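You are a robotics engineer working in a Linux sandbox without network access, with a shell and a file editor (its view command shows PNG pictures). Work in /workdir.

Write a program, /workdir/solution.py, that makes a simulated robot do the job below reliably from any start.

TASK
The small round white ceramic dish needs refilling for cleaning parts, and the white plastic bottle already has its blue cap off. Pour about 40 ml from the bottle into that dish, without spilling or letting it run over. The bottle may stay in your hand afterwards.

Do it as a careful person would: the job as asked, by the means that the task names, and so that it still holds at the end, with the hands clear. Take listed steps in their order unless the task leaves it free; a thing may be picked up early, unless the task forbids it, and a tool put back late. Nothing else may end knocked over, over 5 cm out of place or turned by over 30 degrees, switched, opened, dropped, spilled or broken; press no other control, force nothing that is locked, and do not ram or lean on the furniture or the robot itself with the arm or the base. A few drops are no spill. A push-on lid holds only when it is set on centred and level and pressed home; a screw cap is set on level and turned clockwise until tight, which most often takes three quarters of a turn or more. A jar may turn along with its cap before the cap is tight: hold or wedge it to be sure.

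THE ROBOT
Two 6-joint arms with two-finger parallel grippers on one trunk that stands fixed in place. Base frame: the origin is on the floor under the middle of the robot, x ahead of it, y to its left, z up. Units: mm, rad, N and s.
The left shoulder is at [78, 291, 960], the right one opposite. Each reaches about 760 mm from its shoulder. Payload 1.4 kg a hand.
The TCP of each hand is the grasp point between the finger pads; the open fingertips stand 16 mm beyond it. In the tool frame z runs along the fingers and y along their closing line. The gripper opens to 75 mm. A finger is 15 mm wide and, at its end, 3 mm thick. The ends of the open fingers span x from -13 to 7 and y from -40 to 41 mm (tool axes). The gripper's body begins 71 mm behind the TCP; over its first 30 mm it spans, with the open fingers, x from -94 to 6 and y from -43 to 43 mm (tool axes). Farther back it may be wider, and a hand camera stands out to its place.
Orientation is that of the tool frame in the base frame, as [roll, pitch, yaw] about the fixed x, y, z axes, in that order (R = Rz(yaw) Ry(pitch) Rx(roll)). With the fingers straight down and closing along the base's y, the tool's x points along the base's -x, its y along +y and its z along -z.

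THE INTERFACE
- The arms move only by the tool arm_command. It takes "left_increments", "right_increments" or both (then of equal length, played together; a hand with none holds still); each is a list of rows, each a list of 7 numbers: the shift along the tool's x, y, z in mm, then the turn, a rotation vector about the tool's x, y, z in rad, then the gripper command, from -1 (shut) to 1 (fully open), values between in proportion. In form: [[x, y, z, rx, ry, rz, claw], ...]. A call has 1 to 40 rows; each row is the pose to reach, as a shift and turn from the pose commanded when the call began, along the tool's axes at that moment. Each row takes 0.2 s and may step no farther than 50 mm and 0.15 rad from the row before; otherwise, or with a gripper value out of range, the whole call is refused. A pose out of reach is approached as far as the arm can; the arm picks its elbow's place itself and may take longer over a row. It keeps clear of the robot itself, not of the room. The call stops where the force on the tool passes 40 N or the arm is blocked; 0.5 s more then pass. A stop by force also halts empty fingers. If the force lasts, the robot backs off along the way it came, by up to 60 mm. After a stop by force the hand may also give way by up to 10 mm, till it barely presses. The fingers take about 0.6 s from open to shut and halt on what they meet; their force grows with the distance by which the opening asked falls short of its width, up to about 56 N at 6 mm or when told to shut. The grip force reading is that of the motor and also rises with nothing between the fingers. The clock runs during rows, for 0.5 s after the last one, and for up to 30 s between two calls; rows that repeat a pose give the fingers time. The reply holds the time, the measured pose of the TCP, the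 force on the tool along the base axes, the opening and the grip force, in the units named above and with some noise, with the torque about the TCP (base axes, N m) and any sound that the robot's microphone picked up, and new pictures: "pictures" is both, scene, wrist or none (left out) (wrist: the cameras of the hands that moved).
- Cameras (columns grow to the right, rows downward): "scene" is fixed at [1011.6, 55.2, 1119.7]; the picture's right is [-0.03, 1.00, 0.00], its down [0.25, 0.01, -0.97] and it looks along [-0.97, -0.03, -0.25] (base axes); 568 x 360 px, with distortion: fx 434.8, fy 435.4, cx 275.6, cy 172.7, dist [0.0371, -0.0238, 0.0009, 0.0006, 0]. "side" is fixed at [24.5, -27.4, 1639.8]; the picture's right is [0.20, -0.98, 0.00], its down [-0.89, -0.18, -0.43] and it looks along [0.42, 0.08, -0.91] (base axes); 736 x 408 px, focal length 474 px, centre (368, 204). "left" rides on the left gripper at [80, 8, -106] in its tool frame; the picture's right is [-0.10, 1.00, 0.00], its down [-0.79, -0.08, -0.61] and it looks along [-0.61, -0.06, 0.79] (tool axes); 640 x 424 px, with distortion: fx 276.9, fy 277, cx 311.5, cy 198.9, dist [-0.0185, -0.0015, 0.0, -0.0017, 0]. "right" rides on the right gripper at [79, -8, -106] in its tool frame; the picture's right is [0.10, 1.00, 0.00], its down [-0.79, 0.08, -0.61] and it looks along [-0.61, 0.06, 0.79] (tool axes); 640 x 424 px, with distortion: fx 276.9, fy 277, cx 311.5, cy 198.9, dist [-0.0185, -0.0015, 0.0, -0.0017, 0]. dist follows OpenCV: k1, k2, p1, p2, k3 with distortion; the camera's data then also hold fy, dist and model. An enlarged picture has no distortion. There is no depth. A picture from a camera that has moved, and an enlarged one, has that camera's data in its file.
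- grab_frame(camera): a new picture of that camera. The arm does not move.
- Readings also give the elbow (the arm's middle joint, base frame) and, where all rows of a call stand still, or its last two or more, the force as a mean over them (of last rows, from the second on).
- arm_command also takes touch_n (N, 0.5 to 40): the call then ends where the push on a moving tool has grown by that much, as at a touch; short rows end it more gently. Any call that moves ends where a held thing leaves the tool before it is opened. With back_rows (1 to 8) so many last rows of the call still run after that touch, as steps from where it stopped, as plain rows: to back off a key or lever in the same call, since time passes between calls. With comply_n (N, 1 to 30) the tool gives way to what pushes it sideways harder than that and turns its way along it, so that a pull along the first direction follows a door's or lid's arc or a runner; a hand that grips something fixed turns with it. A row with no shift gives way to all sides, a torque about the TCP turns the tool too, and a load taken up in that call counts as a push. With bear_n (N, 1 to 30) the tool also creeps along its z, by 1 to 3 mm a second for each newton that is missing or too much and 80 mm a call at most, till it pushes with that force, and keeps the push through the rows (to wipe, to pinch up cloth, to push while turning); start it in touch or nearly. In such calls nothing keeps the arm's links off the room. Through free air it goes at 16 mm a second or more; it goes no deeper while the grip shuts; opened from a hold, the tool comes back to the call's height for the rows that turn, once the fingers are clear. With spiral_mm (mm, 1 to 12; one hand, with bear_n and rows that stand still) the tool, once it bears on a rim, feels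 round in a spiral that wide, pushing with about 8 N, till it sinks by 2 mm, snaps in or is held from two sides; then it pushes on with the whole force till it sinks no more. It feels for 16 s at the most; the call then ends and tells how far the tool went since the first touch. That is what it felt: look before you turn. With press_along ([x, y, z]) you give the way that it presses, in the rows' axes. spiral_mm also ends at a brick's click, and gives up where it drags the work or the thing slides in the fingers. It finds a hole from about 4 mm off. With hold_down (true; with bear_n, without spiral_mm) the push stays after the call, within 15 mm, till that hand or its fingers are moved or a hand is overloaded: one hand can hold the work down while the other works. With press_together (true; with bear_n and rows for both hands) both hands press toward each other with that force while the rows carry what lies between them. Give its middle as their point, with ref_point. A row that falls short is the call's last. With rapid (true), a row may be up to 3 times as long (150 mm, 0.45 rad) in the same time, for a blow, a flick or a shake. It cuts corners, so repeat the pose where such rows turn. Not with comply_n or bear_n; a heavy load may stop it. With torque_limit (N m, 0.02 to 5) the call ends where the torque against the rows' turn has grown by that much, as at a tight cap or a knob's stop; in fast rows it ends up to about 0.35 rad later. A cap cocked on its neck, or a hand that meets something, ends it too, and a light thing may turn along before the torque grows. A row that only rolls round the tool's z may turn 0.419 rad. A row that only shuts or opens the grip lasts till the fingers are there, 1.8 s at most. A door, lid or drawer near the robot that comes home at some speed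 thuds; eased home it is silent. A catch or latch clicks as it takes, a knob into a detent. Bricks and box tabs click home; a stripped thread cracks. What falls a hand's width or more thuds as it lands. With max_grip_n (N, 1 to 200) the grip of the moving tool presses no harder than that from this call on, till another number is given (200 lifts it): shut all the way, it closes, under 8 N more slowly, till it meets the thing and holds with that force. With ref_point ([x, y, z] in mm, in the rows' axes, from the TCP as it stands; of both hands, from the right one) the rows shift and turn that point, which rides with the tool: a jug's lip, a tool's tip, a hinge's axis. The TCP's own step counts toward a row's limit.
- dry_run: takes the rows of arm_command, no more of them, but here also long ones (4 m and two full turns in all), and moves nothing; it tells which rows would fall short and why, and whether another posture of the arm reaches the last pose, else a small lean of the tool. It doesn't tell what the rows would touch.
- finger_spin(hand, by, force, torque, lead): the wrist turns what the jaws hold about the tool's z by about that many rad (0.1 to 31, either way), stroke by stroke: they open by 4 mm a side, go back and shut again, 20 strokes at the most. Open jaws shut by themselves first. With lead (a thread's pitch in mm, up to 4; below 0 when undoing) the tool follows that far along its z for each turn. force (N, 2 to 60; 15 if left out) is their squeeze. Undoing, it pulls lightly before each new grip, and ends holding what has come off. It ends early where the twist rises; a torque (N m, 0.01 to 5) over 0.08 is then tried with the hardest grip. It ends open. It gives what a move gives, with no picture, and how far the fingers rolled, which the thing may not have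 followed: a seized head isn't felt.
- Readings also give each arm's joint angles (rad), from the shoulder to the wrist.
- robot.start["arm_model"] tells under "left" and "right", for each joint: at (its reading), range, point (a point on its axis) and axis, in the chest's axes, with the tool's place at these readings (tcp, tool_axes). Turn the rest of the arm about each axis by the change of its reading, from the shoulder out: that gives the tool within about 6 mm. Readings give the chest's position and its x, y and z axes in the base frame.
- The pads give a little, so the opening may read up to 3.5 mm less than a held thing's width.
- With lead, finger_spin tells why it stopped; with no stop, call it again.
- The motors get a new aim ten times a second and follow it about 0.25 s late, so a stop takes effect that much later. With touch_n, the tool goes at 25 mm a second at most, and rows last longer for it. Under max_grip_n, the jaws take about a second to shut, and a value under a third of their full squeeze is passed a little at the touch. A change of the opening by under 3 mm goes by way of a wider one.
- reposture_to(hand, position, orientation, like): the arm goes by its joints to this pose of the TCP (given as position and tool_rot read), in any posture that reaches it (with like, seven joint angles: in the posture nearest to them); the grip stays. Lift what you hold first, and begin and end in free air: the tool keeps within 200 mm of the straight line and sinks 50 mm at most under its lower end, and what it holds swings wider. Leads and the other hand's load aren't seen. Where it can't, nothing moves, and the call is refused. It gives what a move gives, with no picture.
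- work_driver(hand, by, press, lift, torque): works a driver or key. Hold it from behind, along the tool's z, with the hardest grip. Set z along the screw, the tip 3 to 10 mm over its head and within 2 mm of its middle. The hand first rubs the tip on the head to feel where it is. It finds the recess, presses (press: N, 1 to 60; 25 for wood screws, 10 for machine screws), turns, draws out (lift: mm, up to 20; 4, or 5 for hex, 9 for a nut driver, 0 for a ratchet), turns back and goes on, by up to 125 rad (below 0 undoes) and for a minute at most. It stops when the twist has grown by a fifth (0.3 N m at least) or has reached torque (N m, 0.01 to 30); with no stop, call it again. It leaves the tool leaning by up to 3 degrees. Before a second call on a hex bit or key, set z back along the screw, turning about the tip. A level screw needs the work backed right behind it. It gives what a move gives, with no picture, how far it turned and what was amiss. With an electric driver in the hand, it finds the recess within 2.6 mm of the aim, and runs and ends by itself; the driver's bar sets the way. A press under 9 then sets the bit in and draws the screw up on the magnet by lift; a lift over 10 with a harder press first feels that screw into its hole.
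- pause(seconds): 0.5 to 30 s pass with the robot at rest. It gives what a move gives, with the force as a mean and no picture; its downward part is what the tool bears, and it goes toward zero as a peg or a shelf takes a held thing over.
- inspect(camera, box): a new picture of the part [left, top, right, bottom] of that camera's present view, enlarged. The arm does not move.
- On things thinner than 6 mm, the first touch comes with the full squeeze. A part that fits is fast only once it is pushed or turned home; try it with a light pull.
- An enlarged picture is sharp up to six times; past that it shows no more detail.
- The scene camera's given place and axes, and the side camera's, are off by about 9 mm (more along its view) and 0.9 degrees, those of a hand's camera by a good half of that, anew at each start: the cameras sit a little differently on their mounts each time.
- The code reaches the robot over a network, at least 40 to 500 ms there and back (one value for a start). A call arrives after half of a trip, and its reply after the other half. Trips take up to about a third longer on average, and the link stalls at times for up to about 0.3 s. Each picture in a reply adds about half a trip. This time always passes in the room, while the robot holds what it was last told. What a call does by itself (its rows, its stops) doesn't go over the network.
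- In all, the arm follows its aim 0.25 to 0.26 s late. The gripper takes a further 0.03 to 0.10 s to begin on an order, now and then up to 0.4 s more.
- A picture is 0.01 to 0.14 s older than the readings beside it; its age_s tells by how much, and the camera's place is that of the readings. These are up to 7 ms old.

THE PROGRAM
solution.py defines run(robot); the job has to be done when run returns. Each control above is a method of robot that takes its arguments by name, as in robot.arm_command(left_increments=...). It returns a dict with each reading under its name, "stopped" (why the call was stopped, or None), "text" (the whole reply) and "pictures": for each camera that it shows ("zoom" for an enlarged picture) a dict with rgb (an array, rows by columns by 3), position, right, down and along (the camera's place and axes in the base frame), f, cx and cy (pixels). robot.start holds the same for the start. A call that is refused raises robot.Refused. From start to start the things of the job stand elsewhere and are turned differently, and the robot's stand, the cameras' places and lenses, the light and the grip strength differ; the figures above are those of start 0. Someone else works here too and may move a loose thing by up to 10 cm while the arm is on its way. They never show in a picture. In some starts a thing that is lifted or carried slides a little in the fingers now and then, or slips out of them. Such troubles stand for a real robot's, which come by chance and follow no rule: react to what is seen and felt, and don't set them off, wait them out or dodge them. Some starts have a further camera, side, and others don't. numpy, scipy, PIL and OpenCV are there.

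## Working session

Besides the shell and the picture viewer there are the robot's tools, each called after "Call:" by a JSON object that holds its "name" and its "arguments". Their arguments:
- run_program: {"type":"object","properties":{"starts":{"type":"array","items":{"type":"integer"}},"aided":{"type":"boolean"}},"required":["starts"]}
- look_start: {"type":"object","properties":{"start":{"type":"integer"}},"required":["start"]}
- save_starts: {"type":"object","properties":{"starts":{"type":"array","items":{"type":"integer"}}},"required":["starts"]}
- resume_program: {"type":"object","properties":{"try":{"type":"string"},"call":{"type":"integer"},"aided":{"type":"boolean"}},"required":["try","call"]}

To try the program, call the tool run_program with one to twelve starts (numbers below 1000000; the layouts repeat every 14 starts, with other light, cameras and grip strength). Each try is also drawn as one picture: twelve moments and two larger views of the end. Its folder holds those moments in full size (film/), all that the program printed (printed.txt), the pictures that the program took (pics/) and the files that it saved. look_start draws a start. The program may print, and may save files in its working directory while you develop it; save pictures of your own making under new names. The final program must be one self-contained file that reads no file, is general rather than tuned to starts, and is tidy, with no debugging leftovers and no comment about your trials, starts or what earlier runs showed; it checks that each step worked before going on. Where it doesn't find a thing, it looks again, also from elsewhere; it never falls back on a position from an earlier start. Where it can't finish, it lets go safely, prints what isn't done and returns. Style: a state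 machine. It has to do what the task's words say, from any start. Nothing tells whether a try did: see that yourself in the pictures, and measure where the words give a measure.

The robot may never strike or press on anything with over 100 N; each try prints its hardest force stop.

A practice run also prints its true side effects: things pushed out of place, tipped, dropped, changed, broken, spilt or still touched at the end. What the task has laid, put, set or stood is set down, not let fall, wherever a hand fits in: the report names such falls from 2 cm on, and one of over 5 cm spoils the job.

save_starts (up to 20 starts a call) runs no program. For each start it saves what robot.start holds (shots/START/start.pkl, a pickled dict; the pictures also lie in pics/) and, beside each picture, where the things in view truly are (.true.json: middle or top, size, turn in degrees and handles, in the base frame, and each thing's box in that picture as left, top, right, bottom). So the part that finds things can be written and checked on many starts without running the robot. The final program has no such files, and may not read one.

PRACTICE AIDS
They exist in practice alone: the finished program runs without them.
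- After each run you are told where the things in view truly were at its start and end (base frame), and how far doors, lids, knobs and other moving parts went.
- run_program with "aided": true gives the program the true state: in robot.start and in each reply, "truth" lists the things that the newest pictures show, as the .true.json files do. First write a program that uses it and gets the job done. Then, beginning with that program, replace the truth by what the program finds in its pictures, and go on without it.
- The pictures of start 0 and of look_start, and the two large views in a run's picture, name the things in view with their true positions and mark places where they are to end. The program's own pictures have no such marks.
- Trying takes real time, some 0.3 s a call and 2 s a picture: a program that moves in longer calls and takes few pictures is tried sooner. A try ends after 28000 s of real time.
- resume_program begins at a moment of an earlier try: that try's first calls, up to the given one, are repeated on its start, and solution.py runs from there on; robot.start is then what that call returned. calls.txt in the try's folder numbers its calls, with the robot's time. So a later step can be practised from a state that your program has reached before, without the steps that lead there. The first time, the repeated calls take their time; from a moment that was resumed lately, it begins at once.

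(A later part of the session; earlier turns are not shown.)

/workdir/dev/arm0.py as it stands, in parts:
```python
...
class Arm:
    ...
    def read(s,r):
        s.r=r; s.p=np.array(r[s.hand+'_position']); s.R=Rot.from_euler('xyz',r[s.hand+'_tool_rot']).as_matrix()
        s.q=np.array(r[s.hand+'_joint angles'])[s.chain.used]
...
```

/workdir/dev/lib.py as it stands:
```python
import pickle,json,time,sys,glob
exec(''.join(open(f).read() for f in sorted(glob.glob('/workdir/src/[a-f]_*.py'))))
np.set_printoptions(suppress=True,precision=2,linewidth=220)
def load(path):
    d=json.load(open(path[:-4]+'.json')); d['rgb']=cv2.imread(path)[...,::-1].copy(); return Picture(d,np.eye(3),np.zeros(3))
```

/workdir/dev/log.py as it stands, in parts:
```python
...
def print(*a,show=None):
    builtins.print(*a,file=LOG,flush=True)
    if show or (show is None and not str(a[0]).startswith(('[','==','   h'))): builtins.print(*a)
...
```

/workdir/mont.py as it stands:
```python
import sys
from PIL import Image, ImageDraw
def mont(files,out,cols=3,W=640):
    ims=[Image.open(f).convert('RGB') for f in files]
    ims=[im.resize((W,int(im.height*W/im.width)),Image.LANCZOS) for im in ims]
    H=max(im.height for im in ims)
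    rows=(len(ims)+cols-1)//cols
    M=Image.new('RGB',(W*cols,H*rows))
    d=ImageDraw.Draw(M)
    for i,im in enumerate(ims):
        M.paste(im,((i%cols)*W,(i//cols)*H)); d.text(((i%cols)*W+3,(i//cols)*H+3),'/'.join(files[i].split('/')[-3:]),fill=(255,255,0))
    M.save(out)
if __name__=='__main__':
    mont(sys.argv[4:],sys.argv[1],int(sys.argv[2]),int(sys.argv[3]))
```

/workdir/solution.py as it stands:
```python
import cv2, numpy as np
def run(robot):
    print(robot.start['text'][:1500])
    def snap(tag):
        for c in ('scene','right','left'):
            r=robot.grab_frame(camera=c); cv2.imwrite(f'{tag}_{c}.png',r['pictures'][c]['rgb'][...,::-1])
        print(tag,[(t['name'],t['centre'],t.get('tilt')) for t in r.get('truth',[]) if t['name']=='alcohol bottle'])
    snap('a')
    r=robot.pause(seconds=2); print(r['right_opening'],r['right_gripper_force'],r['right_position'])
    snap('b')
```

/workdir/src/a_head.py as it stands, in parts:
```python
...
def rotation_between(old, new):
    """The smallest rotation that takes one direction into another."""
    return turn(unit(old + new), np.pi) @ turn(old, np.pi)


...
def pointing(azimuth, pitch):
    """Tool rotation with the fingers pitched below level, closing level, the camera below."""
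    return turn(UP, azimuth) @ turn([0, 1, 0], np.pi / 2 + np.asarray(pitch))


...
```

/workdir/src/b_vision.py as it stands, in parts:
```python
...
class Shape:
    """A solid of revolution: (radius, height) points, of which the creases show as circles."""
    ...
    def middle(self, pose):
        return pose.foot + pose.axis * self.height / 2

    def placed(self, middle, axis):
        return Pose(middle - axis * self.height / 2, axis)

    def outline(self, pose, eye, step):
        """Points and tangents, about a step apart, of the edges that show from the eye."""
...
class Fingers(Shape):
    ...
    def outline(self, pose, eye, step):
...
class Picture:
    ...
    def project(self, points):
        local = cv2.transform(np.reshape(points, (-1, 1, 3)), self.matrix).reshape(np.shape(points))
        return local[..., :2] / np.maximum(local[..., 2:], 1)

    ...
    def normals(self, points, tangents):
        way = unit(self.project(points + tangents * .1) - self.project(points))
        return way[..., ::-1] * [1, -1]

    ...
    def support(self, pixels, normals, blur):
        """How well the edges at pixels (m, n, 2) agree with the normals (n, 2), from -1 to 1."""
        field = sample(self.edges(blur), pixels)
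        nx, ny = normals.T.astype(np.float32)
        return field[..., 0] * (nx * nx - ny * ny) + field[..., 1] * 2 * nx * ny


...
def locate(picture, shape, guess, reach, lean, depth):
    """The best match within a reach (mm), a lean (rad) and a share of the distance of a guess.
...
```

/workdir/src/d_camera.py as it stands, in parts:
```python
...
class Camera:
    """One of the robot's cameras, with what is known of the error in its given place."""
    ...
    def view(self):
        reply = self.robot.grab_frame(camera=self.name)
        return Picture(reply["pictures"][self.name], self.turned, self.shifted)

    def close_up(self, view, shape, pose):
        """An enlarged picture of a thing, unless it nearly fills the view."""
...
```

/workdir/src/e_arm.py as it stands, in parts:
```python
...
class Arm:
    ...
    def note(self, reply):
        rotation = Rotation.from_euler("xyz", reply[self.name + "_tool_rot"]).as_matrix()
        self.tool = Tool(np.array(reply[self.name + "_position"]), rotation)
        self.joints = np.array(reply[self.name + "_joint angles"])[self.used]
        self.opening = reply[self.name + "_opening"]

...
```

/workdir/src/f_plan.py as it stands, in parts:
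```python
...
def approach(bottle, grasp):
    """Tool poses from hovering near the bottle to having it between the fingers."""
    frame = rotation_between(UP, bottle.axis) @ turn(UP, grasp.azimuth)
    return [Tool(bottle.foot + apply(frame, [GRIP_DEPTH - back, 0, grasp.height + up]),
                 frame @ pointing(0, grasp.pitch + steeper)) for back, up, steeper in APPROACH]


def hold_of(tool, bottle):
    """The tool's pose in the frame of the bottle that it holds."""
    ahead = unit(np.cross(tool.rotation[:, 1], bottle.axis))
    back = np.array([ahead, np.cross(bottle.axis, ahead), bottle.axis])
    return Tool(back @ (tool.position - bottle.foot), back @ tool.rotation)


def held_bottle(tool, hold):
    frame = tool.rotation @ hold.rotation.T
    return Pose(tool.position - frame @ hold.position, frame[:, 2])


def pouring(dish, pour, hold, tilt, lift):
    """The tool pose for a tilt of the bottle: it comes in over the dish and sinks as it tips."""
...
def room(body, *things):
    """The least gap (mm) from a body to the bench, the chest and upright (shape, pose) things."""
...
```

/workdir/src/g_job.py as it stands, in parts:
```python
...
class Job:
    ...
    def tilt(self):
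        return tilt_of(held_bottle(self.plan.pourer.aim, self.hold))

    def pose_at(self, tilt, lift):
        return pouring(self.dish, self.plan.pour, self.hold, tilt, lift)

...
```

View /tmp/m2.png

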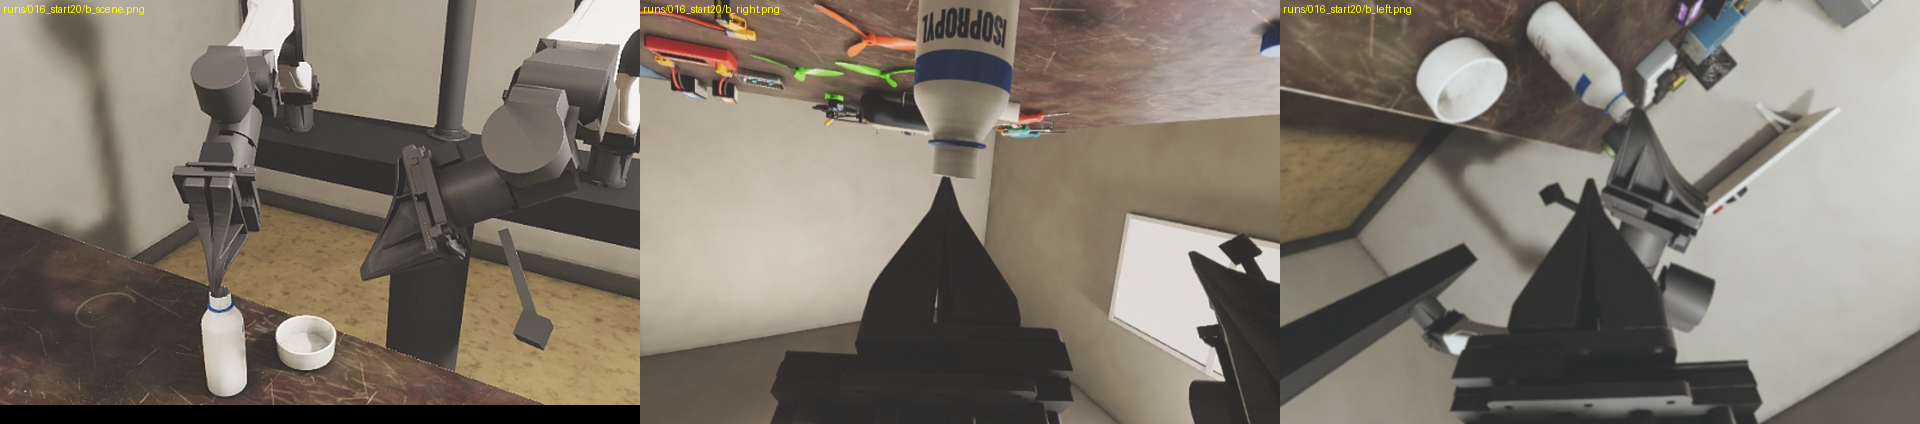

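```bash
cd /workdir; for s in 21 22 23 24 25 26 27; do echo "-- $s"; grep -E "^\[.* (left|right) (dish|bottle)|hold \[" runs/015_start$s/log.txt | awk '/hold/{print; next} {print}' | grep -E "bottle|dish" | sed -E 's/ +/ /g' | awk 'NR==5 || NR>=8' | cut -c1-125 | grep -v "dish q=.* d \[ *-\?0\.[0-9]* *-\?0\.[0-9]* *-\?0\.[0-9]* *\]" | head -12; done; python3 mont.py /tmp/m2.png 2 640 runs/015_start22/o034.jpg runs/015_start22/pics/039_left.png 2>&1 | tail -1; ls runs/015_start22/pics | sed -n 38,56p | tr '\n' ' '
```

```text
-- 21
[22 33s] left bottle q=0.69 mid [405. 54.4 839.3] d [-0.1 -1.2 1.4] tilt 5.3 dax 0.5 | [395, 59, 841] 0
[31 46s] left bottle q=0.64 mid [406.6 -80.8 892.6] d [-0.9 0. 0.2] tilt 56.3 dax 0.5 | [400, -79, 897] 60
[34 46s] right bottle q=0.71 mid [399.5 -80.7 897.6] d [-4.3 -3. 15.7] tilt 60.5 dax 5.2 | [400, -79, 897] 60
[36 49s] left bottle q=0.61 mid [417.7 -76.2 857.7] d [-0.1 -0.6 -0.2] tilt 60.7 dax 0.4 | [412, -74, 862] 64
[39 49s] right bottle q=0.68 mid [410.8 -74.8 862. ] d [2.4 2.4 1.1] tilt 64.8 dax 1.4 | [412, -74, 862] 64
[41 52s] left bottle q=0.66 mid [415.3 -78.5 840.7] d [ 0.3 0.3 -0. ] tilt 67.1 dax 0.1 | [410, -76, 845] 70
[44 52s] right bottle q=0.66 mid [409.9 -78.3 846. ] d [ 3. -1.5 0.7] tilt 70.8 dax 1.7 | [410, -76, 845] 70
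[52 68s] left bottle q=0.64 mid [412.3 -76.8 839.5] d [0.2 0.1 0.3] tilt 68.6 dax 0.2 | [407, -75, 844] 72
[55 68s] right bottle q=0.64 mid [407.2 -76.6 845. ] d [ 0.3 0.1 -0.6] tilt 72.2 dax 0.2 | [407, -75, 844] 72
[63 84s] left bottle q=0.64 mid [412.6 -77.3 840.9] d [-0.1 -0. 0. ] tilt 68.2 dax 0.3 | [408, -75, 845] 72
[66 84s] right bottle q=0.65 mid [407.6 -77. 846.2] d [ 1.1 -0.1 0.9] tilt 72.0 dax 0.3 | [408, -75, 845] 72
-- 22
[22 31s] right bottle q=0.62 mid [366.3 -61.4 844.3] d [ 0.2 -1. -0.5] tilt 2.2 dax 3.0 | [363, -67, 841] 0
[31 46s] right bottle q=0.68 mid [ 329.8 -182.3 886. ] d [-0.7 -0. -0.3] tilt 56.8 dax 0.4 | [330, -183, 886] 57
[34 46s] left bottle q=0.31 mid [ 308. -203.3 872.1] d [-17.8 -17.8 -8.8] tilt 57.1 dax 2.3 | [330, -183, 886] 57
[35 46s] left bottle q=0.30 mid [ 308.5 -203. 872.3] d [-17.3 -17.4 -8.6] tilt 57.0 dax 2.2 | [330, -183, 886] 57
[38 52s] left dish q=0.97 mid [ 374.7 -215.9 793.8] d [-0.3 1.6 -0.2] tilt 0.0 dax 0.0 | [372, -213, 794] 0
[41 66s] left dish q=0.96 mid [ 367.6 -218.5 805. ] d [-7. -2.7 11. ] tilt 3.7 dax 3.7 | [372, -213, 794] 0
[46 73s] right bottle q=0.72 mid [ 336.2 -175.5 881.2] d [-0.2 0. 0.4] tilt 56.8 dax 0.2 | [337, -176, 881] 57
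[49 73s] left bottle q=0.50 mid [ 341.6 -178.4 881.7] d [ 5.3 -3.8 -0.2] tilt 57.6 dax 1.3 | [338, -176, 881] 57
[51 76s] right bottle q=0.73 mid [ 333.1 -175.4 860.4] d [ 0.2 0. -0.3] tilt 62.8 dax 0.1 | [334, -176, 860] 63
[54 76s] left bottle q=0.49 mid [ 333.3 -182.9 858.4] d [-6.1 -5.3 -2.3] tilt 64.1 dax 1.9 | [334, -176, 860] 63
[56 79s] right bottle q=0.74 mid [ 338.7 -167.5 847.7] d [ 0.1 0.1 -0.2] tilt 70.6 dax 0.0 | [340, -168, 848] 71
[59 79s] left bottle q=0.46 mid [ 339. -174.7 845.5] d [1.1 1.5 0.6] tilt 71.7 dax 1.1 | [340, -168, 848] 71
-- 23
[23 47s] right bottle q=0.66 mid [436.3 -62.1 860.5] d [-1.3 -1.3 -3. ] tilt 4.8 dax 1.7 | [437, -72, 841] 0
[33 62s] right bottle q=0.71 mid [ 364.6 -196.7 884.4] d [-0.5 0.1 0.1] tilt 55.7 dax 0.9 | [366, -199, 884] 61
[36 62s] left bottle q=0.55 mid [ 359.9 -198.1 884. ] d [-3.4 -2. 2.6] tilt 61.6 dax 7.6 | [366, -199, 884] 61
[38 66s] right bottle q=0.73 mid [ 373.9 -199. 863.5] d [ 0. -0.2 -0. ] tilt 59.1 dax 0.2 | [377, -202, 865] 64
[41 66s] left bottle q=0.46 mid [ 369.6 -201.9 864.2] d [ 2.2 -3.5 3.4] tilt 64.1 dax 1.7 | [377, -202, 865] 64
[43 70s] right bottle q=0.75 mid [ 371. -194.7 842.5] d [-0.4 0.5 -0.1] tilt 66.3 dax 0.2 | [375, -196, 845] 71
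[46 70s] left bottle q=0.53 mid [ 368.2 -196.1 844.6] d [ 2.5 0.6 -0.5] tilt 71.0 dax 1.2 | [375, -196, 845] 71
[54 87s] right bottle q=0.73 mid [ 369.1 -195.9 844.4] d [ 0.4 -0.4 0.9] tilt 66.3 dax 1.5 | [373, -197, 848] 71
[57 87s] left bottle q=0.51 mid [ 367.7 -195.8 847.7] d [1.3 2. 1.7] tilt 71.2 dax 0.9 | [373, -197, 848] 71
[65 105s] right bottle q=0.74 mid [ 367. -198. 840.3] d [-0.8 0.4 0.4] tilt 67.0 dax 0.1 | [372, -199, 844] 72
[68 105s] left bottle q=0.50 mid [ 366.6 -196.9 844.2] d [ 1. -0.2 -1.2] tilt 71.6 dax 1.4 | [372, -199, 844] 72
-- 24
[24 50s] left bottle q=0.71 mid [510.1 76. 857.4] d [-1.1 1.5 -2.4] tilt 4.3 dax 0.2 | [512, 82, 841] 0
[34 65s] left bottle q=0.72 mid [522.3 -69.3 876.9] d [0.5 1.7 0.3] tilt 55.9 dax 1.2 | [527, -59, 861] 57
[37 65s] right bottle q=0.72 mid [530.8 -60. 861.4] d [ 5.7 6.9 -20.4] tilt 57.5 dax 0.5 | [527, -59, 861] 57
[39 68s] left bottle q=0.77 mid [514. -82.7 881.8] d [0.4 0. 0.1] tilt 62.4 dax 0.3 | [520, -72, 866] 64
[42 68s] right bottle q=0.71 mid [523.3 -73.2 866.3] d [ 0.9 -1.8 5.1] tilt 64.1 dax 1.7 | [519, -72, 866] 64
[44 72s] left bottle q=0.85 mid [513.7 -78.3 861.6] d [-0.2 -0.1 -0.4] tilt 70.1 dax 0.3 | [521, -67, 847] 72
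[47 72s] right bottle q=0.67 mid [524.8 -70.2 847.5] d [ 1.9 -0.1 2.7] tilt 72.3 dax 0.6 | [521, -67, 846] 72
[53 86s] right dish q=0.94 mid [ 484.2 -110.7 794.4] d [-1.4 -0.8 0.1] tilt 0.0 dax 0.0 | [482, -111, 794] 0
[55 88s] left bottle q=0.85 mid [512. -80.1 860.7] d [0.6 0.1 0.2] tilt 69.9 dax 0.0 | [519, -69, 846] 72
[58 88s] right bottle q=0.67 mid [522.5 -71.7 846.9] d [ 0.2 -0.8 1.2] tilt 72.0 dax 0.2 | [518, -69, 846] 72
-- 25
[23 43s] left bottle q=0.66 mid [476. 6.2 846.3] d [ 1. 2. -0.6] tilt 1.3 dax 0.4 | [474, 8, 841] 0
[33 58s] left bottle q=0.67 mid [518.6 -89.3 885.8] d [ 1. 0.9 -0.8] tilt 56.4 dax 1.1 | [518, -84, 880] 56
[36 58s] right bottle q=0.78 mid [512.2 -83. 880.2] d [-3. 7.1 -0.5] tilt 55.4 dax 2.9 | [517, -84, 880] 56
[38 61s] left bottle q=0.65 mid [519.9 -99.8 866.5] d [-0.1 0.3 0.3] tilt 64.9 dax 0.6 | [520, -95, 860] 64
[41 61s] right bottle q=0.80 mid [514.4 -92.9 859.6] d [ 3.2 0.6 -1.7] tilt 64.4 dax 0.9 | [519, -95, 860] 64
[43 64s] left bottle q=0.47 mid [ 519.8 -100.8 848.8] d [ 1.8 -1.2 -1.9] tilt 73.8 dax 1.7 | [519, -95, 844] 72
[46 64s] right bottle q=0.77 mid [513.4 -93.3 843.7] d [-1. 0.3 0.4] tilt 72.3 dax 1.3 | [518, -95, 844] 72
[54 80s] left bottle q=0.38 mid [ 520.5 -100.6 850.1] d [ 1.1 -0.6 -0.5] tilt 74.0 dax 1.7 | [518, -94, 846] 72
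[55 80s] left bottle q=0.38 mid [ 520.4 -100.6 850. ] d [ 1.1 -0.6 -0.6] tilt 74.1 dax 1.7 | [518, -94, 846] 72
[58 80s] right bottle q=0.80 mid [512.4 -92.5 845.6] d [0.6 0.1 0.4] tilt 71.8 dax 0.2 | [518, -94, 846] 72
-- 26
[23 46s] right bottle q=0.65 mid [447.3 -17.1 835.9] d [-0.2 0.8 0.5] tilt 3.1 dax 1.3 | [444, -17, 841] 0
[33 63s] right bottle q=0.67 mid [ 399.4 -123.8 884.9] d [0.2 0.3 0.5] tilt 56.8 dax 0.2 | [398, -123, 886] 55
[36 63s] left bottle q=0.60 mid [ 395.3 -118.7 887.4] d [-4.9 3.5 5.6] tilt 55.8 dax 3.7 | [399, -123, 886] 55
[38 67s] right bottle q=0.67 mid [ 407.6 -128.6 858.7] d [ 0.3 -0.3 -0.5] tilt 65.6 dax 0.3 | [407, -128, 859] 64
[41 67s] left bottle q=0.58 mid [ 403.5 -124.2 859.8] d [-0.7 -0. -0.7] tilt 64.4 dax 0.4 | [407, -128, 859] 64
[43 71s] right bottle q=0.70 mid [ 406.1 -127.9 844.8] d [-0.3 -0.1 0. ] tilt 72.6 dax 0.1 | [406, -128, 844] 70
[46 71s] left bottle q=0.55 mid [ 401.7 -124.8 843.9] d [-0.4 -1.7 -1.3] tilt 71.9 dax 0.6 | [406, -128, 844] 70
[54 89s] right bottle q=0.69 mid [ 407.3 -125.8 845.8] d [0.1 0.3 0.4] tilt 73.2 dax 0.1 | [407, -126, 845] 71
[57 89s] left bottle q=0.56 mid [ 403.1 -122.7 844.6] d [ 0.3 -0.1 -1. ] tilt 72.5 dax 0.4 | [407, -126, 845] 71
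[65 107s] right bottle q=0.69 mid [ 406.9 -125.4 846.1] d [ 0.2 -0.4 -0.4] tilt 72.5 dax 0.0 | [406, -125, 845] 70
[68 107s] left bottle q=0.54 mid [ 403. -121.6 845.3] d [-0.1 1.5 0.5] tilt 71.6 dax 0.4 | [406, -125, 845] 70
-- 27
[22 39s] left bottle q=0.64 mid [430.8 76.4 840.9] d [0.6 0.8 0.8] tilt 3.8 dax 0.0 | [429, 76, 841] 0
[32 57s] left bottle q=0.65 mid [ 462.6 -164.5 888.2] d [0.8 1.1 0.8] tilt 56.4 dax 1.9 | [461, -166, 886] 61
[35 57s] right bottle q=0.76 mid [ 454.5 -167.8 886.3] d [-9.2 -4.2 4. ] tilt 61.3 dax 4.5 | [461, -166, 886] 61
[37 62s] left bottle q=0.68 mid [ 466.5 -164.7 860.4] d [ 0.1 0.2 -0.3] tilt 59.2 dax 0.1 | [465, -166, 859] 64
[40 62s] right bottle q=0.76 mid [ 458.9 -167.7 858.9] d [-0.9 -0.7 -1.9] tilt 64.1 dax 0.6 | [465, -166, 859] 64
[42 67s] left bottle q=0.61 mid [ 468.7 -165.3 845.2] d [ 0.3 -0.2 -0.6] tilt 67.0 dax 0.1 | [467, -166, 844] 72
[45 67s] right bottle q=0.72 mid [ 460.8 -168.1 844. ] d [-0.6 -1.9 -0.7] tilt 72.0 dax 0.2 | [467, -166, 844] 72
[53 86s] left bottle q=0.60 mid [ 469.3 -164.3 849.7] d [0.1 0.1 0.5] tilt 67.0 dax 0.3 | [467, -165, 848] 72
[56 86s] right bottle q=0.75 mid [ 461.2 -166.8 848.2] d [-0.1 -1.1 2.5] tilt 72.1 dax 0.4 | [467, -165, 848] 72
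FileNotFoundError: [Errno 2] No such file or directory: 'runs/015_start22/pics/039_left.png'
025_right.png 030_right.json 030_right.png 031_left.json 031_left.png 032_zoom.json 032_zoom.png 036_right.json 036_right.png 037_left.json 037_left.png 038_zoom.json 038_zoom.png 039_zoom.json 039_zoom.png 041_zoom.json 041_zoom.png 044_left.json 044_left.png 
```

```bash
cd /workdir; python3 mont.py /tmp/m2.png 3 640 runs/015_start22/pics/037_left.png runs/015_start22/o034.jpg runs/015_start22/o059.jpg runs/015_start24/o047.jpg runs/015_start25/o055.jpg runs/015_start23/o046.jpg; grep "dish" runs/015_start2[57]/log.txt | cut -c1-160 | sed -E 's/ +/ /g' | awk 'NR%3==0'
```

```text
runs/015_start25/log.txt:[29 50s] right dish q=0.85 mid [ 473.7 -131.1 794.1] d [0.1 0.3 0.1] tilt 0.1 dax 0.1 | [477, -130, 794] 0
runs/015_start25/log.txt:[45 64s] right dish q=0.90 mid [ 473.7 -131. 794.1] d [ 0. 0. -0.] tilt 0.1 dax 0.1 | [477, -130, 794] 0
runs/015_start25/log.txt:[64 96s] right dish q=0.86 mid [ 472.8 -131. 794.1] d [-0.2 0.1 -0.1] tilt 0.1 dax 0.1 | [476, -130, 794] 0
runs/015_start27/log.txt:[9 23s] right dish q=0.99 mid [ 441.3 -199.1 785.6] d [16.8 -5.4 -8.4] tilt 7.9 dax 7.9 | [421, -194, 794] 0
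runs/015_start27/log.txt:[39 62s] right dish q=0.96 mid [ 417.1 -198.6 794.2] d [-0. 0.1 0. ] tilt 0.1 dax 0.1 | [421, -194, 794] 0
runs/015_start27/log.txt:[55 86s] right dish q=0.89 mid [ 417.2 -198.3 794.3] d [-0. -0.1 0.1] tilt 0.1 dax 0.1 | [421, -194, 794] 0
```

View /tmp/m2.png

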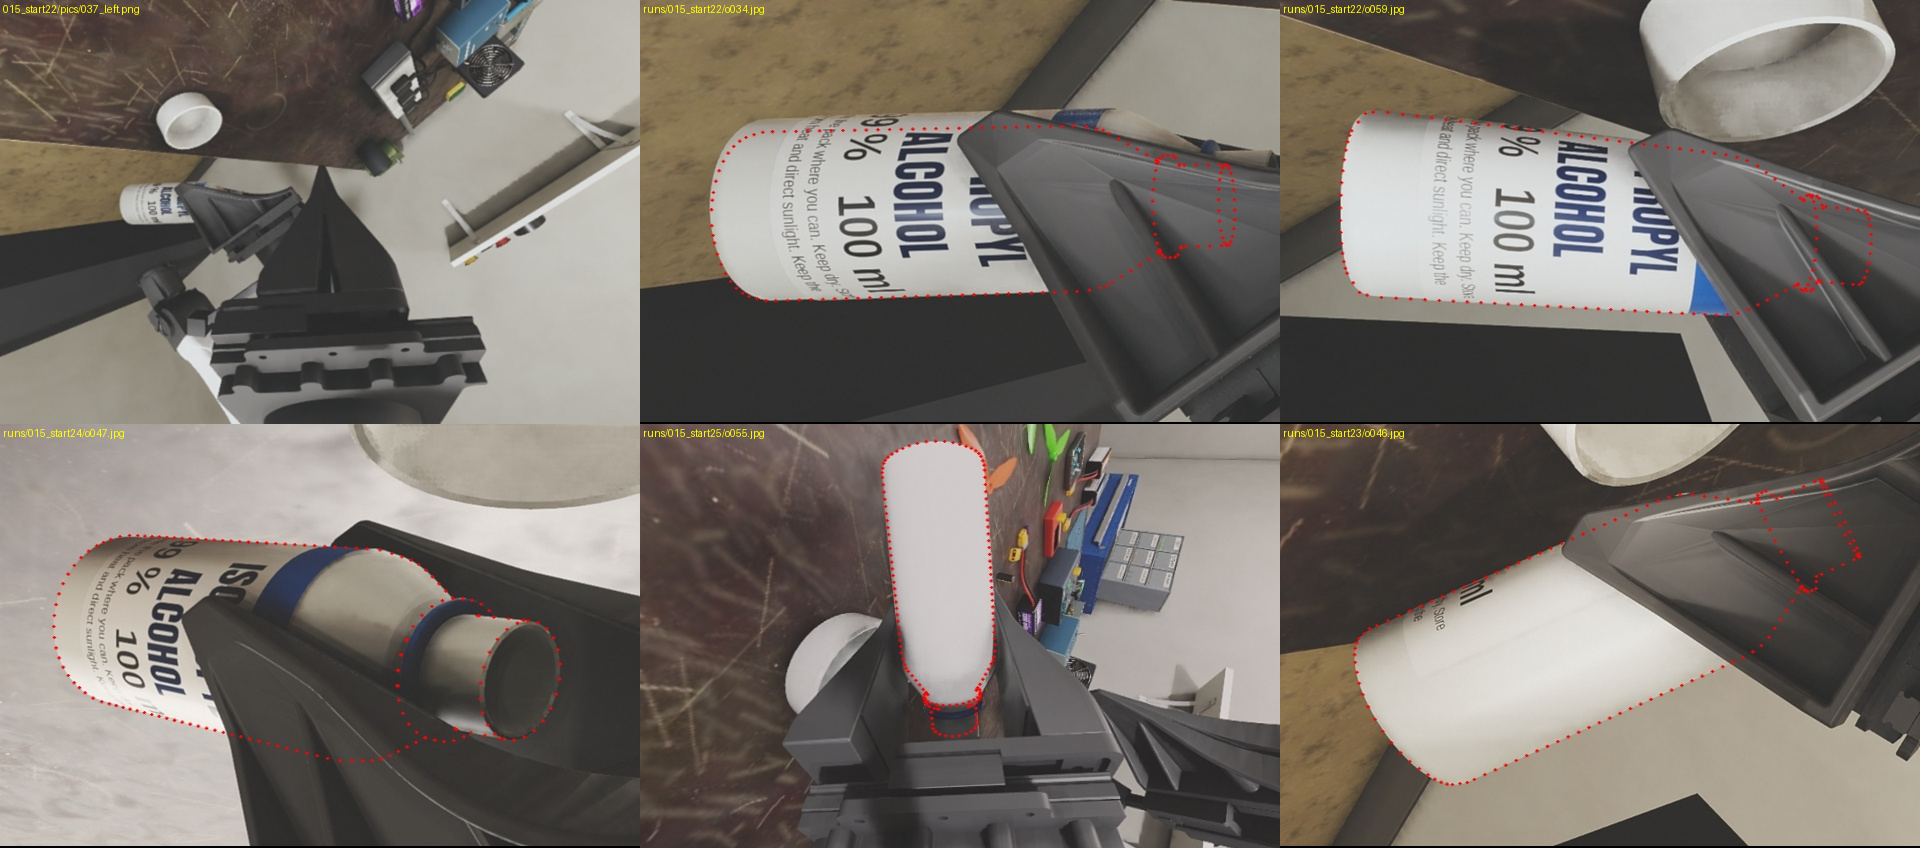

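```bash
cd /workdir; sed -n 46,52p runs/015_start24/calls.txt; cat dev/lib.py >/dev/null; cat src/[a-f]_*.py > solution.py; cat >> solution.py <<'E'
def run(robot):
    def snap(tag):
        for c in ('scene','right','side'):
            try: cam=Camera(robot,c); v=cam.view()
            except Exception: continue
            t={t['name']:t for t in robot.grab_frame(camera=c).get('truth',[])}
            p=cam.close_up(v,Shape('x',[(0,0),(70,0),(70,90),(0,90)],{1,2}),Pose(np.array([483,-110,780.]),UP))
            cv2.imwrite(f'{tag}_{c}.png',p.rgb[...,::-1].astype(np.uint8))
        print(tag,[(t['name'],t['centre'],t.get('tilt')) for t in t.values() if t['name'] in('alcohol bottle','cleaning dish')])
    snap('a'); print(robot.start['left_position'],robot.start['left_contact_force'])
E
```

```text
46 72.3 s inspect
47 72.8 s inspect
48 73.4 s dry_run
49 80.0 s arm_command
50 82.2 s arm_command
51 85.8 s pause
52 85.9 s grab_frame
```

Call:
{"name": "resume_program", "arguments": {"try": "015_start24", "call": 49, "aided": true}}

```text
start 24: the program ran to its end; ended at 81 s after 9 calls; force stops 0; side effects: none; picture: runs/017_start24/film.png
truly, at the start (base frame, mm): alcohol bottle middle [512.0, 82.0, 841.0], turned 130.0 degrees; cleaning dish middle [483.0, -110.0, 794.0], turned 115.0 degrees; alcohol bottle cap middle [450.0, 170.0, 787.0], turned 90.0 degrees
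truly, at the end (base frame, mm): alcohol bottle middle [523.0, -70.0, 845.0], turned 130.0 degrees; cleaning dish middle [483.0, -110.0, 794.0], turned 115.0 degrees; orange right-turning propeller middle [661.0, -92.0, 783.0], turned -134.0 degrees; capacitor middle [671.0, -201.0, 790.0], turned -170.0 degrees; spare battery connector middle [713.0, -203.0, 784.0], turned 131.0 degrees; battery lead middle [726.0, -261.0, 790.0]; battery lead middle [734.0, -261.0, 790.0]; purple battery plug middle [739.0, -201.0, 784.0], turned 96.0 degrees; orange left-turning propeller middle [676.0, 50.0, 783.0], turned -171.0 degrees; purple standoff middle [755.0, -204.0, 783.0], turned 90.0 degrees; purple flight battery middle [720.0, -345.0, 795.0], turned -92.0 degrees; alcohol bottle cap middle [450.0, 170.0, 787.0], turned 90.0 degrees; green left-turning propeller middle [765.0, -41.0, 783.0], turned 152.0 degrees; green right-turning propeller middle [847.0, -137.0, 783.0], turned 115.0 degrees; battery charger plug middle [652.0, -510.0, 828.0], turned 90.0 degrees; battery charger cord middle [735.0, -488.0, 802.0]
truly, parts that move: charger mode switch turns from -18 (shut) to 18 (open) degrees: -18 at the start, -18 to -18 on the way, -18 at the end; charge current dial turns from 0 (shut) to 120 (open) degrees: 0 at the start, 0 to 0 on the way, 0 at the end
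a [('alcohol bottle', [523.0, -70.0, 845.0], 87), ('cleaning dish', [483.0, -110.0, 794.0], 0)]
[508.4, -91.0, 856.9] [0.1, 0.6, 0.2]
```

```bash
cd /workdir; python3 mont.py /tmp/m2.png 3 640 runs/017_start24/a_*.png runs/015_start24/pics/0*_zoom.png 2>&1 >/dev/null | tail -1; python3 mont.py /tmp/m2.png 3 640 runs/017_start24/a_*.png
```

```text
(no output)
```

View /tmp/m2.png

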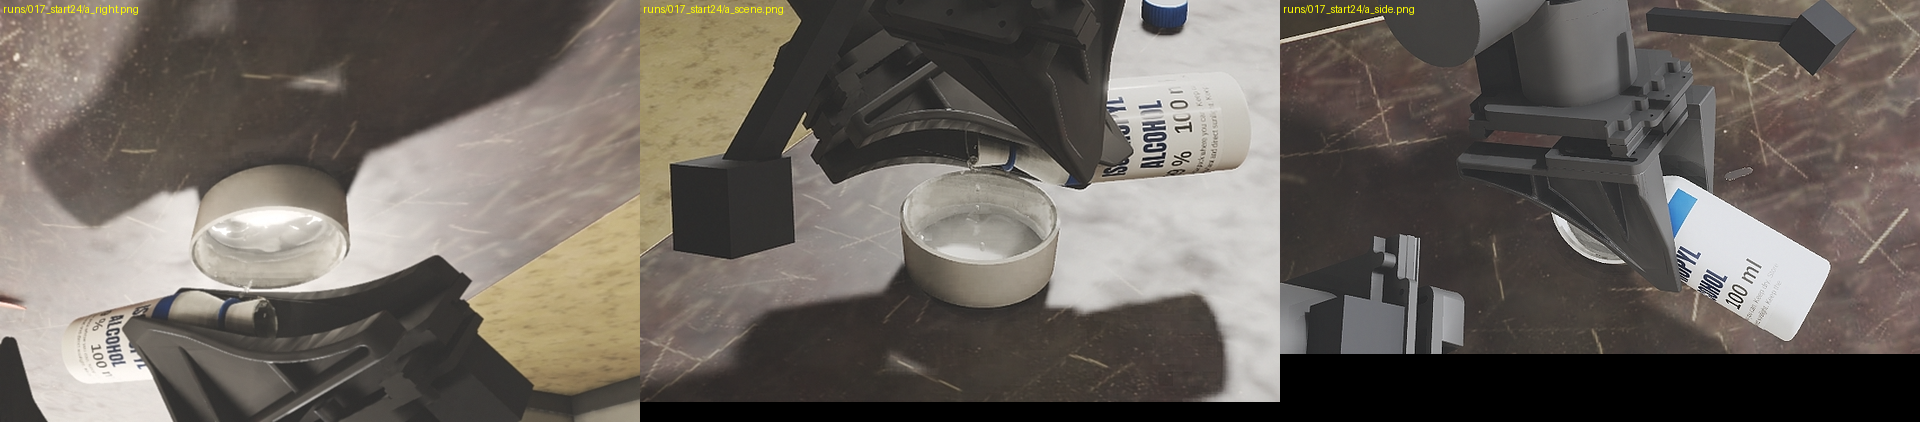

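```bash
cd /workdir; cat > dev/k3.py <<'E'
exec(open('/workdir/dev/lib.py').read())
D=Pose(np.array([480,0,780.]),UP); B=Pose(np.array([400,100,780.]),UP)
for pitch,h in GRIPS:
  hold=hold_of(approach(B,Grasp(0,pitch,h))[-1],B)
  for tw in (0,20,30,40,50,60):
    out=[]
    for t,l in ((58,30),(64,14),(68,9),(72,5),(78,2.5),(84,0),(88,0),(94,0)):
        T=pouring(D,Pour(np.array(0.),np.array(tw*DEGREE),0),hold,t*DEGREE,l)
        f=FINGER+[0,22.25,0,0]; hand=np.vstack([f,f*[1,-1,1,1],PALM])
        c=T.position+hand[:,:3]@T.rotation.T
        g=[room(Body(c[i:i+1],hand[i:i+1,3]),(DISH,D)) for i in range(len(c))]
        out.append('%d:%4.1f(%d)'%(t,min(g),np.argmin(g)%8 if np.argmin(g)<16 else np.argmin(g)))
    print(h,tw,*out)
E
python3 dev/k3.py
```

```text
68 0 58:60.8(0) 64:39.7(0) 68:32.3(0) 72:26.1(0) 78:18.8(1) 84:16.7(1) 88:19.6(1) 94:24.0(1)
68 20 58:53.8(0) 64:32.3(0) 68:24.6(0) 72:18.4(0) 78:10.9(1) 84: 8.8(1) 88:11.8(1) 94:16.4(1)
68 30 58:51.0(0) 64:29.3(0) 68:21.5(0) 72:15.3(0) 78: 7.6(1) 84: 5.4(1) 88: 8.5(1) 94:13.1(1)
68 40 58:48.9(0) 64:27.1(0) 68:19.0(0) 72:12.7(0) 78: 5.0(1) 84: 2.6(1) 88: 5.7(1) 94: 9.6(4)
68 50 58:47.5(0) 64:25.6(0) 68:17.3(0) 72:11.0(0) 78: 3.1(1) 84: 0.5(1) 88: 3.6(1) 94: 3.6(5)
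68 60 58:46.8(0) 64:24.8(0) 68:16.5(0) 72:10.1(0) 78: 2.0(1) 84:-0.7(1) 88: 0.1(5) 94:-2.5(5)
76 0 58:63.5(0) 64:41.2(0) 68:32.4(0) 72:24.6(0) 78:16.4(0) 84:15.3(0) 88:18.4(0) 94:23.1(0)
76 20 58:56.9(0) 64:34.4(0) 68:25.2(0) 72:17.0(0) 78: 8.8(0) 84: 8.1(0) 88:11.3(0) 94:16.2(0)
76 30 58:54.5(0) 64:31.9(0) 68:22.4(0) 72:14.1(0) 78: 5.7(0) 84: 5.2(0) 88: 8.4(0) 94:13.1(1)
76 40 58:52.7(0) 64:30.0(0) 68:20.4(0) 72:11.8(0) 78: 3.2(0) 84: 2.8(0) 88: 6.1(0) 94:10.4(1)
76 50 58:51.5(0) 64:28.8(0) 68:19.2(0) 72:10.4(0) 78: 1.5(0) 84: 1.3(0) 88: 4.6(0) 94: 8.4(1)
76 60 58:51.0(0) 64:28.2(0) 68:18.6(0) 72: 9.8(0) 78: 0.7(0) 84: 0.5(0) 88: 3.3(1) 94: 3.5(4)
```

```bash
cd /workdir; grep -E "hold|dish" runs/015_start24/log.txt | sed -n 14,19p | cut -c1-150; cat src/[a-g]_*.py > solution.py; cat >> solution.py <<'E'

np.set_printoptions(suppress=True,precision=1)
def run(robot):
    import pickle
    class A(Arm):
        def __init__(s):
            s.robot,s.name,s.claw,s.used=robot,'left',SHUT,[0,1,3,4,5,6]; s.note(robot.start)
    j=Job.__new__(Job); a=A(); j.dish=Pose(np.array([485.5,-110,780.]),UP)
    j.hold=Tool(np.array([4,0,70.]),pointing(0,33*DEGREE)); j.lift=0
    j.plan=Plan(0,a,None,None,None,None,Pour(np.array(-133.3*DEGREE),np.array(50*DEGREE),8.5),None)
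    a.aim=j.pose_at(86.8*DEGREE,0)
    def tr():
        t={t['name']:t for t in robot.grab_frame(camera='scene')['truth']}; b=t['alcohol bottle']
        print('tilt %.1f'%(j.tilt()/DEGREE),'lift',j.lift,'read-aim',a.tool.position-a.aim.position,'true-want',np.array(b['centre'])-BOTTLE.middle(held_bottle(a.aim,j.hold)),b['tilt'],t['cleaning dish']['centre'],a.joints*57.3)
    tr()
    for t in (83.5,80,76.5,73,69,64):
        j.tip(t*DEGREE,14,rest=0); tr()
E
```

```text
[46 72s] right dish q=0.93 mid [ 485.6 -110.   794.3] d [ 0.1 -0.1  0.1] tilt 0.0 dax 0.0 | [483, -110, 794] 0
[53 86s] right dish q=0.94 mid [ 484.2 -110.7  794.4] d [-1.4 -0.8  0.1] tilt 0.0 dax 0.0 | [482, -111, 794] 0
== check_hold [54 88s]
   hold [ 5.8 -1.4 73.4] [ 0.4 30.6  0.1] 42.3
[57 88s] right dish q=0.90 mid [ 484.2 -110.7  794.3] d [-0.   0.  -0.1] tilt 0.0 dax 0.0 | [482, -111, 794] 0
[64 103s] right dish q=0.95 mid [ 483.5 -111.   794.3] d [-0.7 -0.3  0. ] tilt 0.1 dax 0.1 | [481, -111, 794] 0
```

Call:
{"name": "resume_program", "arguments": {"try": "015_start24", "call": 49, "aided": true}}

```text
start 24: the program ran to its end; ended at 86 s after 13 calls; force stops 0; side effects: none; picture: runs/018_start24/film.png
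truly, at the start (base frame, mm): alcohol bottle middle [512.0, 82.0, 841.0], turned 130.0 degrees; cleaning dish middle [483.0, -110.0, 794.0], turned 115.0 degrees; alcohol bottle cap middle [450.0, 170.0, 787.0], turned 90.0 degrees
truly, at the end (base frame, mm): alcohol bottle middle [514.0, -68.0, 842.0], turned 88.0 degrees; cleaning dish middle [483.0, -110.0, 794.0], turned 115.0 degrees; capacitor middle [671.0, -201.0, 790.0], turned -170.0 degrees; orange right-turning propeller middle [661.0, -92.0, 783.0], turned -134.0 degrees; spare battery connector middle [713.0, -203.0, 784.0], turned 131.0 degrees; battery lead middle [726.0, -261.0, 790.0]; battery lead middle [734.0, -261.0, 790.0]; purple battery plug middle [739.0, -201.0, 784.0], turned 96.0 degrees; orange left-turning propeller middle [676.0, 50.0, 783.0], turned -171.0 degrees; purple standoff middle [755.0, -204.0, 783.0], turned 90.0 degrees; purple flight battery middle [720.0, -345.0, 795.0], turned -92.0 degrees; alcohol bottle cap middle [450.0, 170.0, 787.0], turned 90.0 degrees; green left-turning propeller middle [765.0, -41.0, 783.0], turned 152.0 degrees; charger start key middle [820.0, -365.0, 828.0], slid to -0.0 (shut 0.0, open 2.0); battery checker middle [845.0, -268.0, 793.0], turned 90.0 degrees; green right-turning propeller middle [847.0, -137.0, 783.0], turned 115.0 degrees
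truly, parts that move: charger start key slides from 0 (shut) to 2 (open) mm: -0 at the start, -0 to -0 on the way, -0 at the end
tilt 86.8 lift 0 read-aim [-10.9 -12.4  10.9] true-want [-0.1  0.1 -3.1] 87 [483.0, -110.0, 794.0] [ 53.6  54.4  76.4   6.  124.4 -77.8]
tilt 83.5 lift 14 read-aim [-13.9  -9.5  -4.9] true-want [ -5.3   0.9 -19.5] 85 [483.0, -110.0, 794.0] [ 53.3  54.2  75.6   9.6 122.6 -76.2]
tilt 80.0 lift 14 read-aim [-14.2  -9.6  -4. ] true-want [ -6.4   1.8 -18.7] 82 [483.0, -110.0, 794.0] [ 52.7  53.6  75.6  10.6 119.7 -73.7]
tilt 76.5 lift 14 read-aim [-12.9 -10.5  -1.2] true-want [ -5.3   0.8 -15.9] 79 [483.0, -110.0, 794.0] [ 52.1  53.2  75.2  11.4 117.2 -71.9]
tilt 73.0 lift 14 read-aim [-12.9 -10.6  -1.6] true-want [ -6.1   1.1 -16.2] 75 [483.0, -110.0, 794.0] [ 51.3  52.   75.3  12.6 113.7 -70.1]
tilt 69.0 lift 14 read-aim [-14.6  -7.5  -6.1] true-want [ -8.7   4.6 -20.7] 71 [483.0, -110.0, 794.0] [ 50.5  51.2  74.7  15.4 110.4 -67.7]
tilt 64.0 lift 14 read-aim [-13.5  -8.8  -4.8] true-want [ -7.8   3.5 -18.9] 66 [483.0, -110.0, 794.0] [ 49.3  50.   73.7  17.6 105.6 -65.2]
```

```bash
cd /workdir; cat > dev/k4.py <<'E'
exec(open('/workdir/dev/lib.py').read())
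v=load('/workdir/runs/015_start22/pics/037_left.png'); z=load('/workdir/runs/015_start22/pics/039_zoom.png')
hd=-32.5*DEGREE; ax=np.array([np.cos(hd)*np.sin(1),np.sin(hd)*np.sin(1),np.cos(1)])
# camera frame uncorrected: find the offset with the dish
d=locate(v,DISH,Pose(np.array([361,-221.6,792]),UP),15,.1,.05); d,q=fit(v,DISH,d); print(d,q)
R=rotation_between(UP,d.axis); g=BOTTLE.placed(d.foot+R@(np.array([330,-183,886.])-[372,-213,780]),R@ax)
def score(p,pose,blur):
    pts,t=BOTTLE.outline(pose,p.eye,4); return p.support(p.project(pts)[None],p.normals(pts,t),blur).mean()
ims=[]
for reach,depth in ((3,.02),(5,.12),(10,.03)):
    p=locate(z,BOTTLE,g,reach,.06,depth); p2,q=fit(z,BOTTLE,p)
    print(reach,depth,'d',BOTTLE.middle(p2)-BOTTLE.middle(g),'q %.2f'%q,[round(float(score(z,p2,b)),2) for b in (1,2,3)],[round(float(score(v,p2,b)),2) for b in (1,2)])
    im=z.rgb.astype(np.uint8)[...,::-1].copy()
    for u in z.project(BOTTLE.outline(p2,z.eye,3)[0]): cv2.circle(im,tuple(int(x) for x in u),1,(0,0,255),-1)
    ims.append(im)
p=locate(v,BOTTLE,g,55,.1,.107); print('coarse',BOTTLE.middle(p)-BOTTLE.middle(g),[round(float(score(v,p,b)),2) for b in (1,2)])
cv2.imwrite('/tmp/m2.png',np.hstack(ims))
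E
python3 dev/k4.py
```

```text
Pose(foot=array([ 363.61, -229.66,  792.44]), axis=array([0.07, 0.03, 1.  ])) 0.7239583333333334
3 0.02 d [-0.34  0.12  0.83] q 0.55 [0.46, 0.44, 0.42] [0.37, 0.34]
5 0.12 d [-0.35  0.12  0.83] q 0.55 [0.46, 0.44, 0.42] [0.37, 0.34]
10 0.03 d [-0.35  0.11  0.83] q 0.55 [0.46, 0.44, 0.42] [0.37, 0.34]
coarse [-26.57 -16.32 -12.49] [0.47, 0.45]
```

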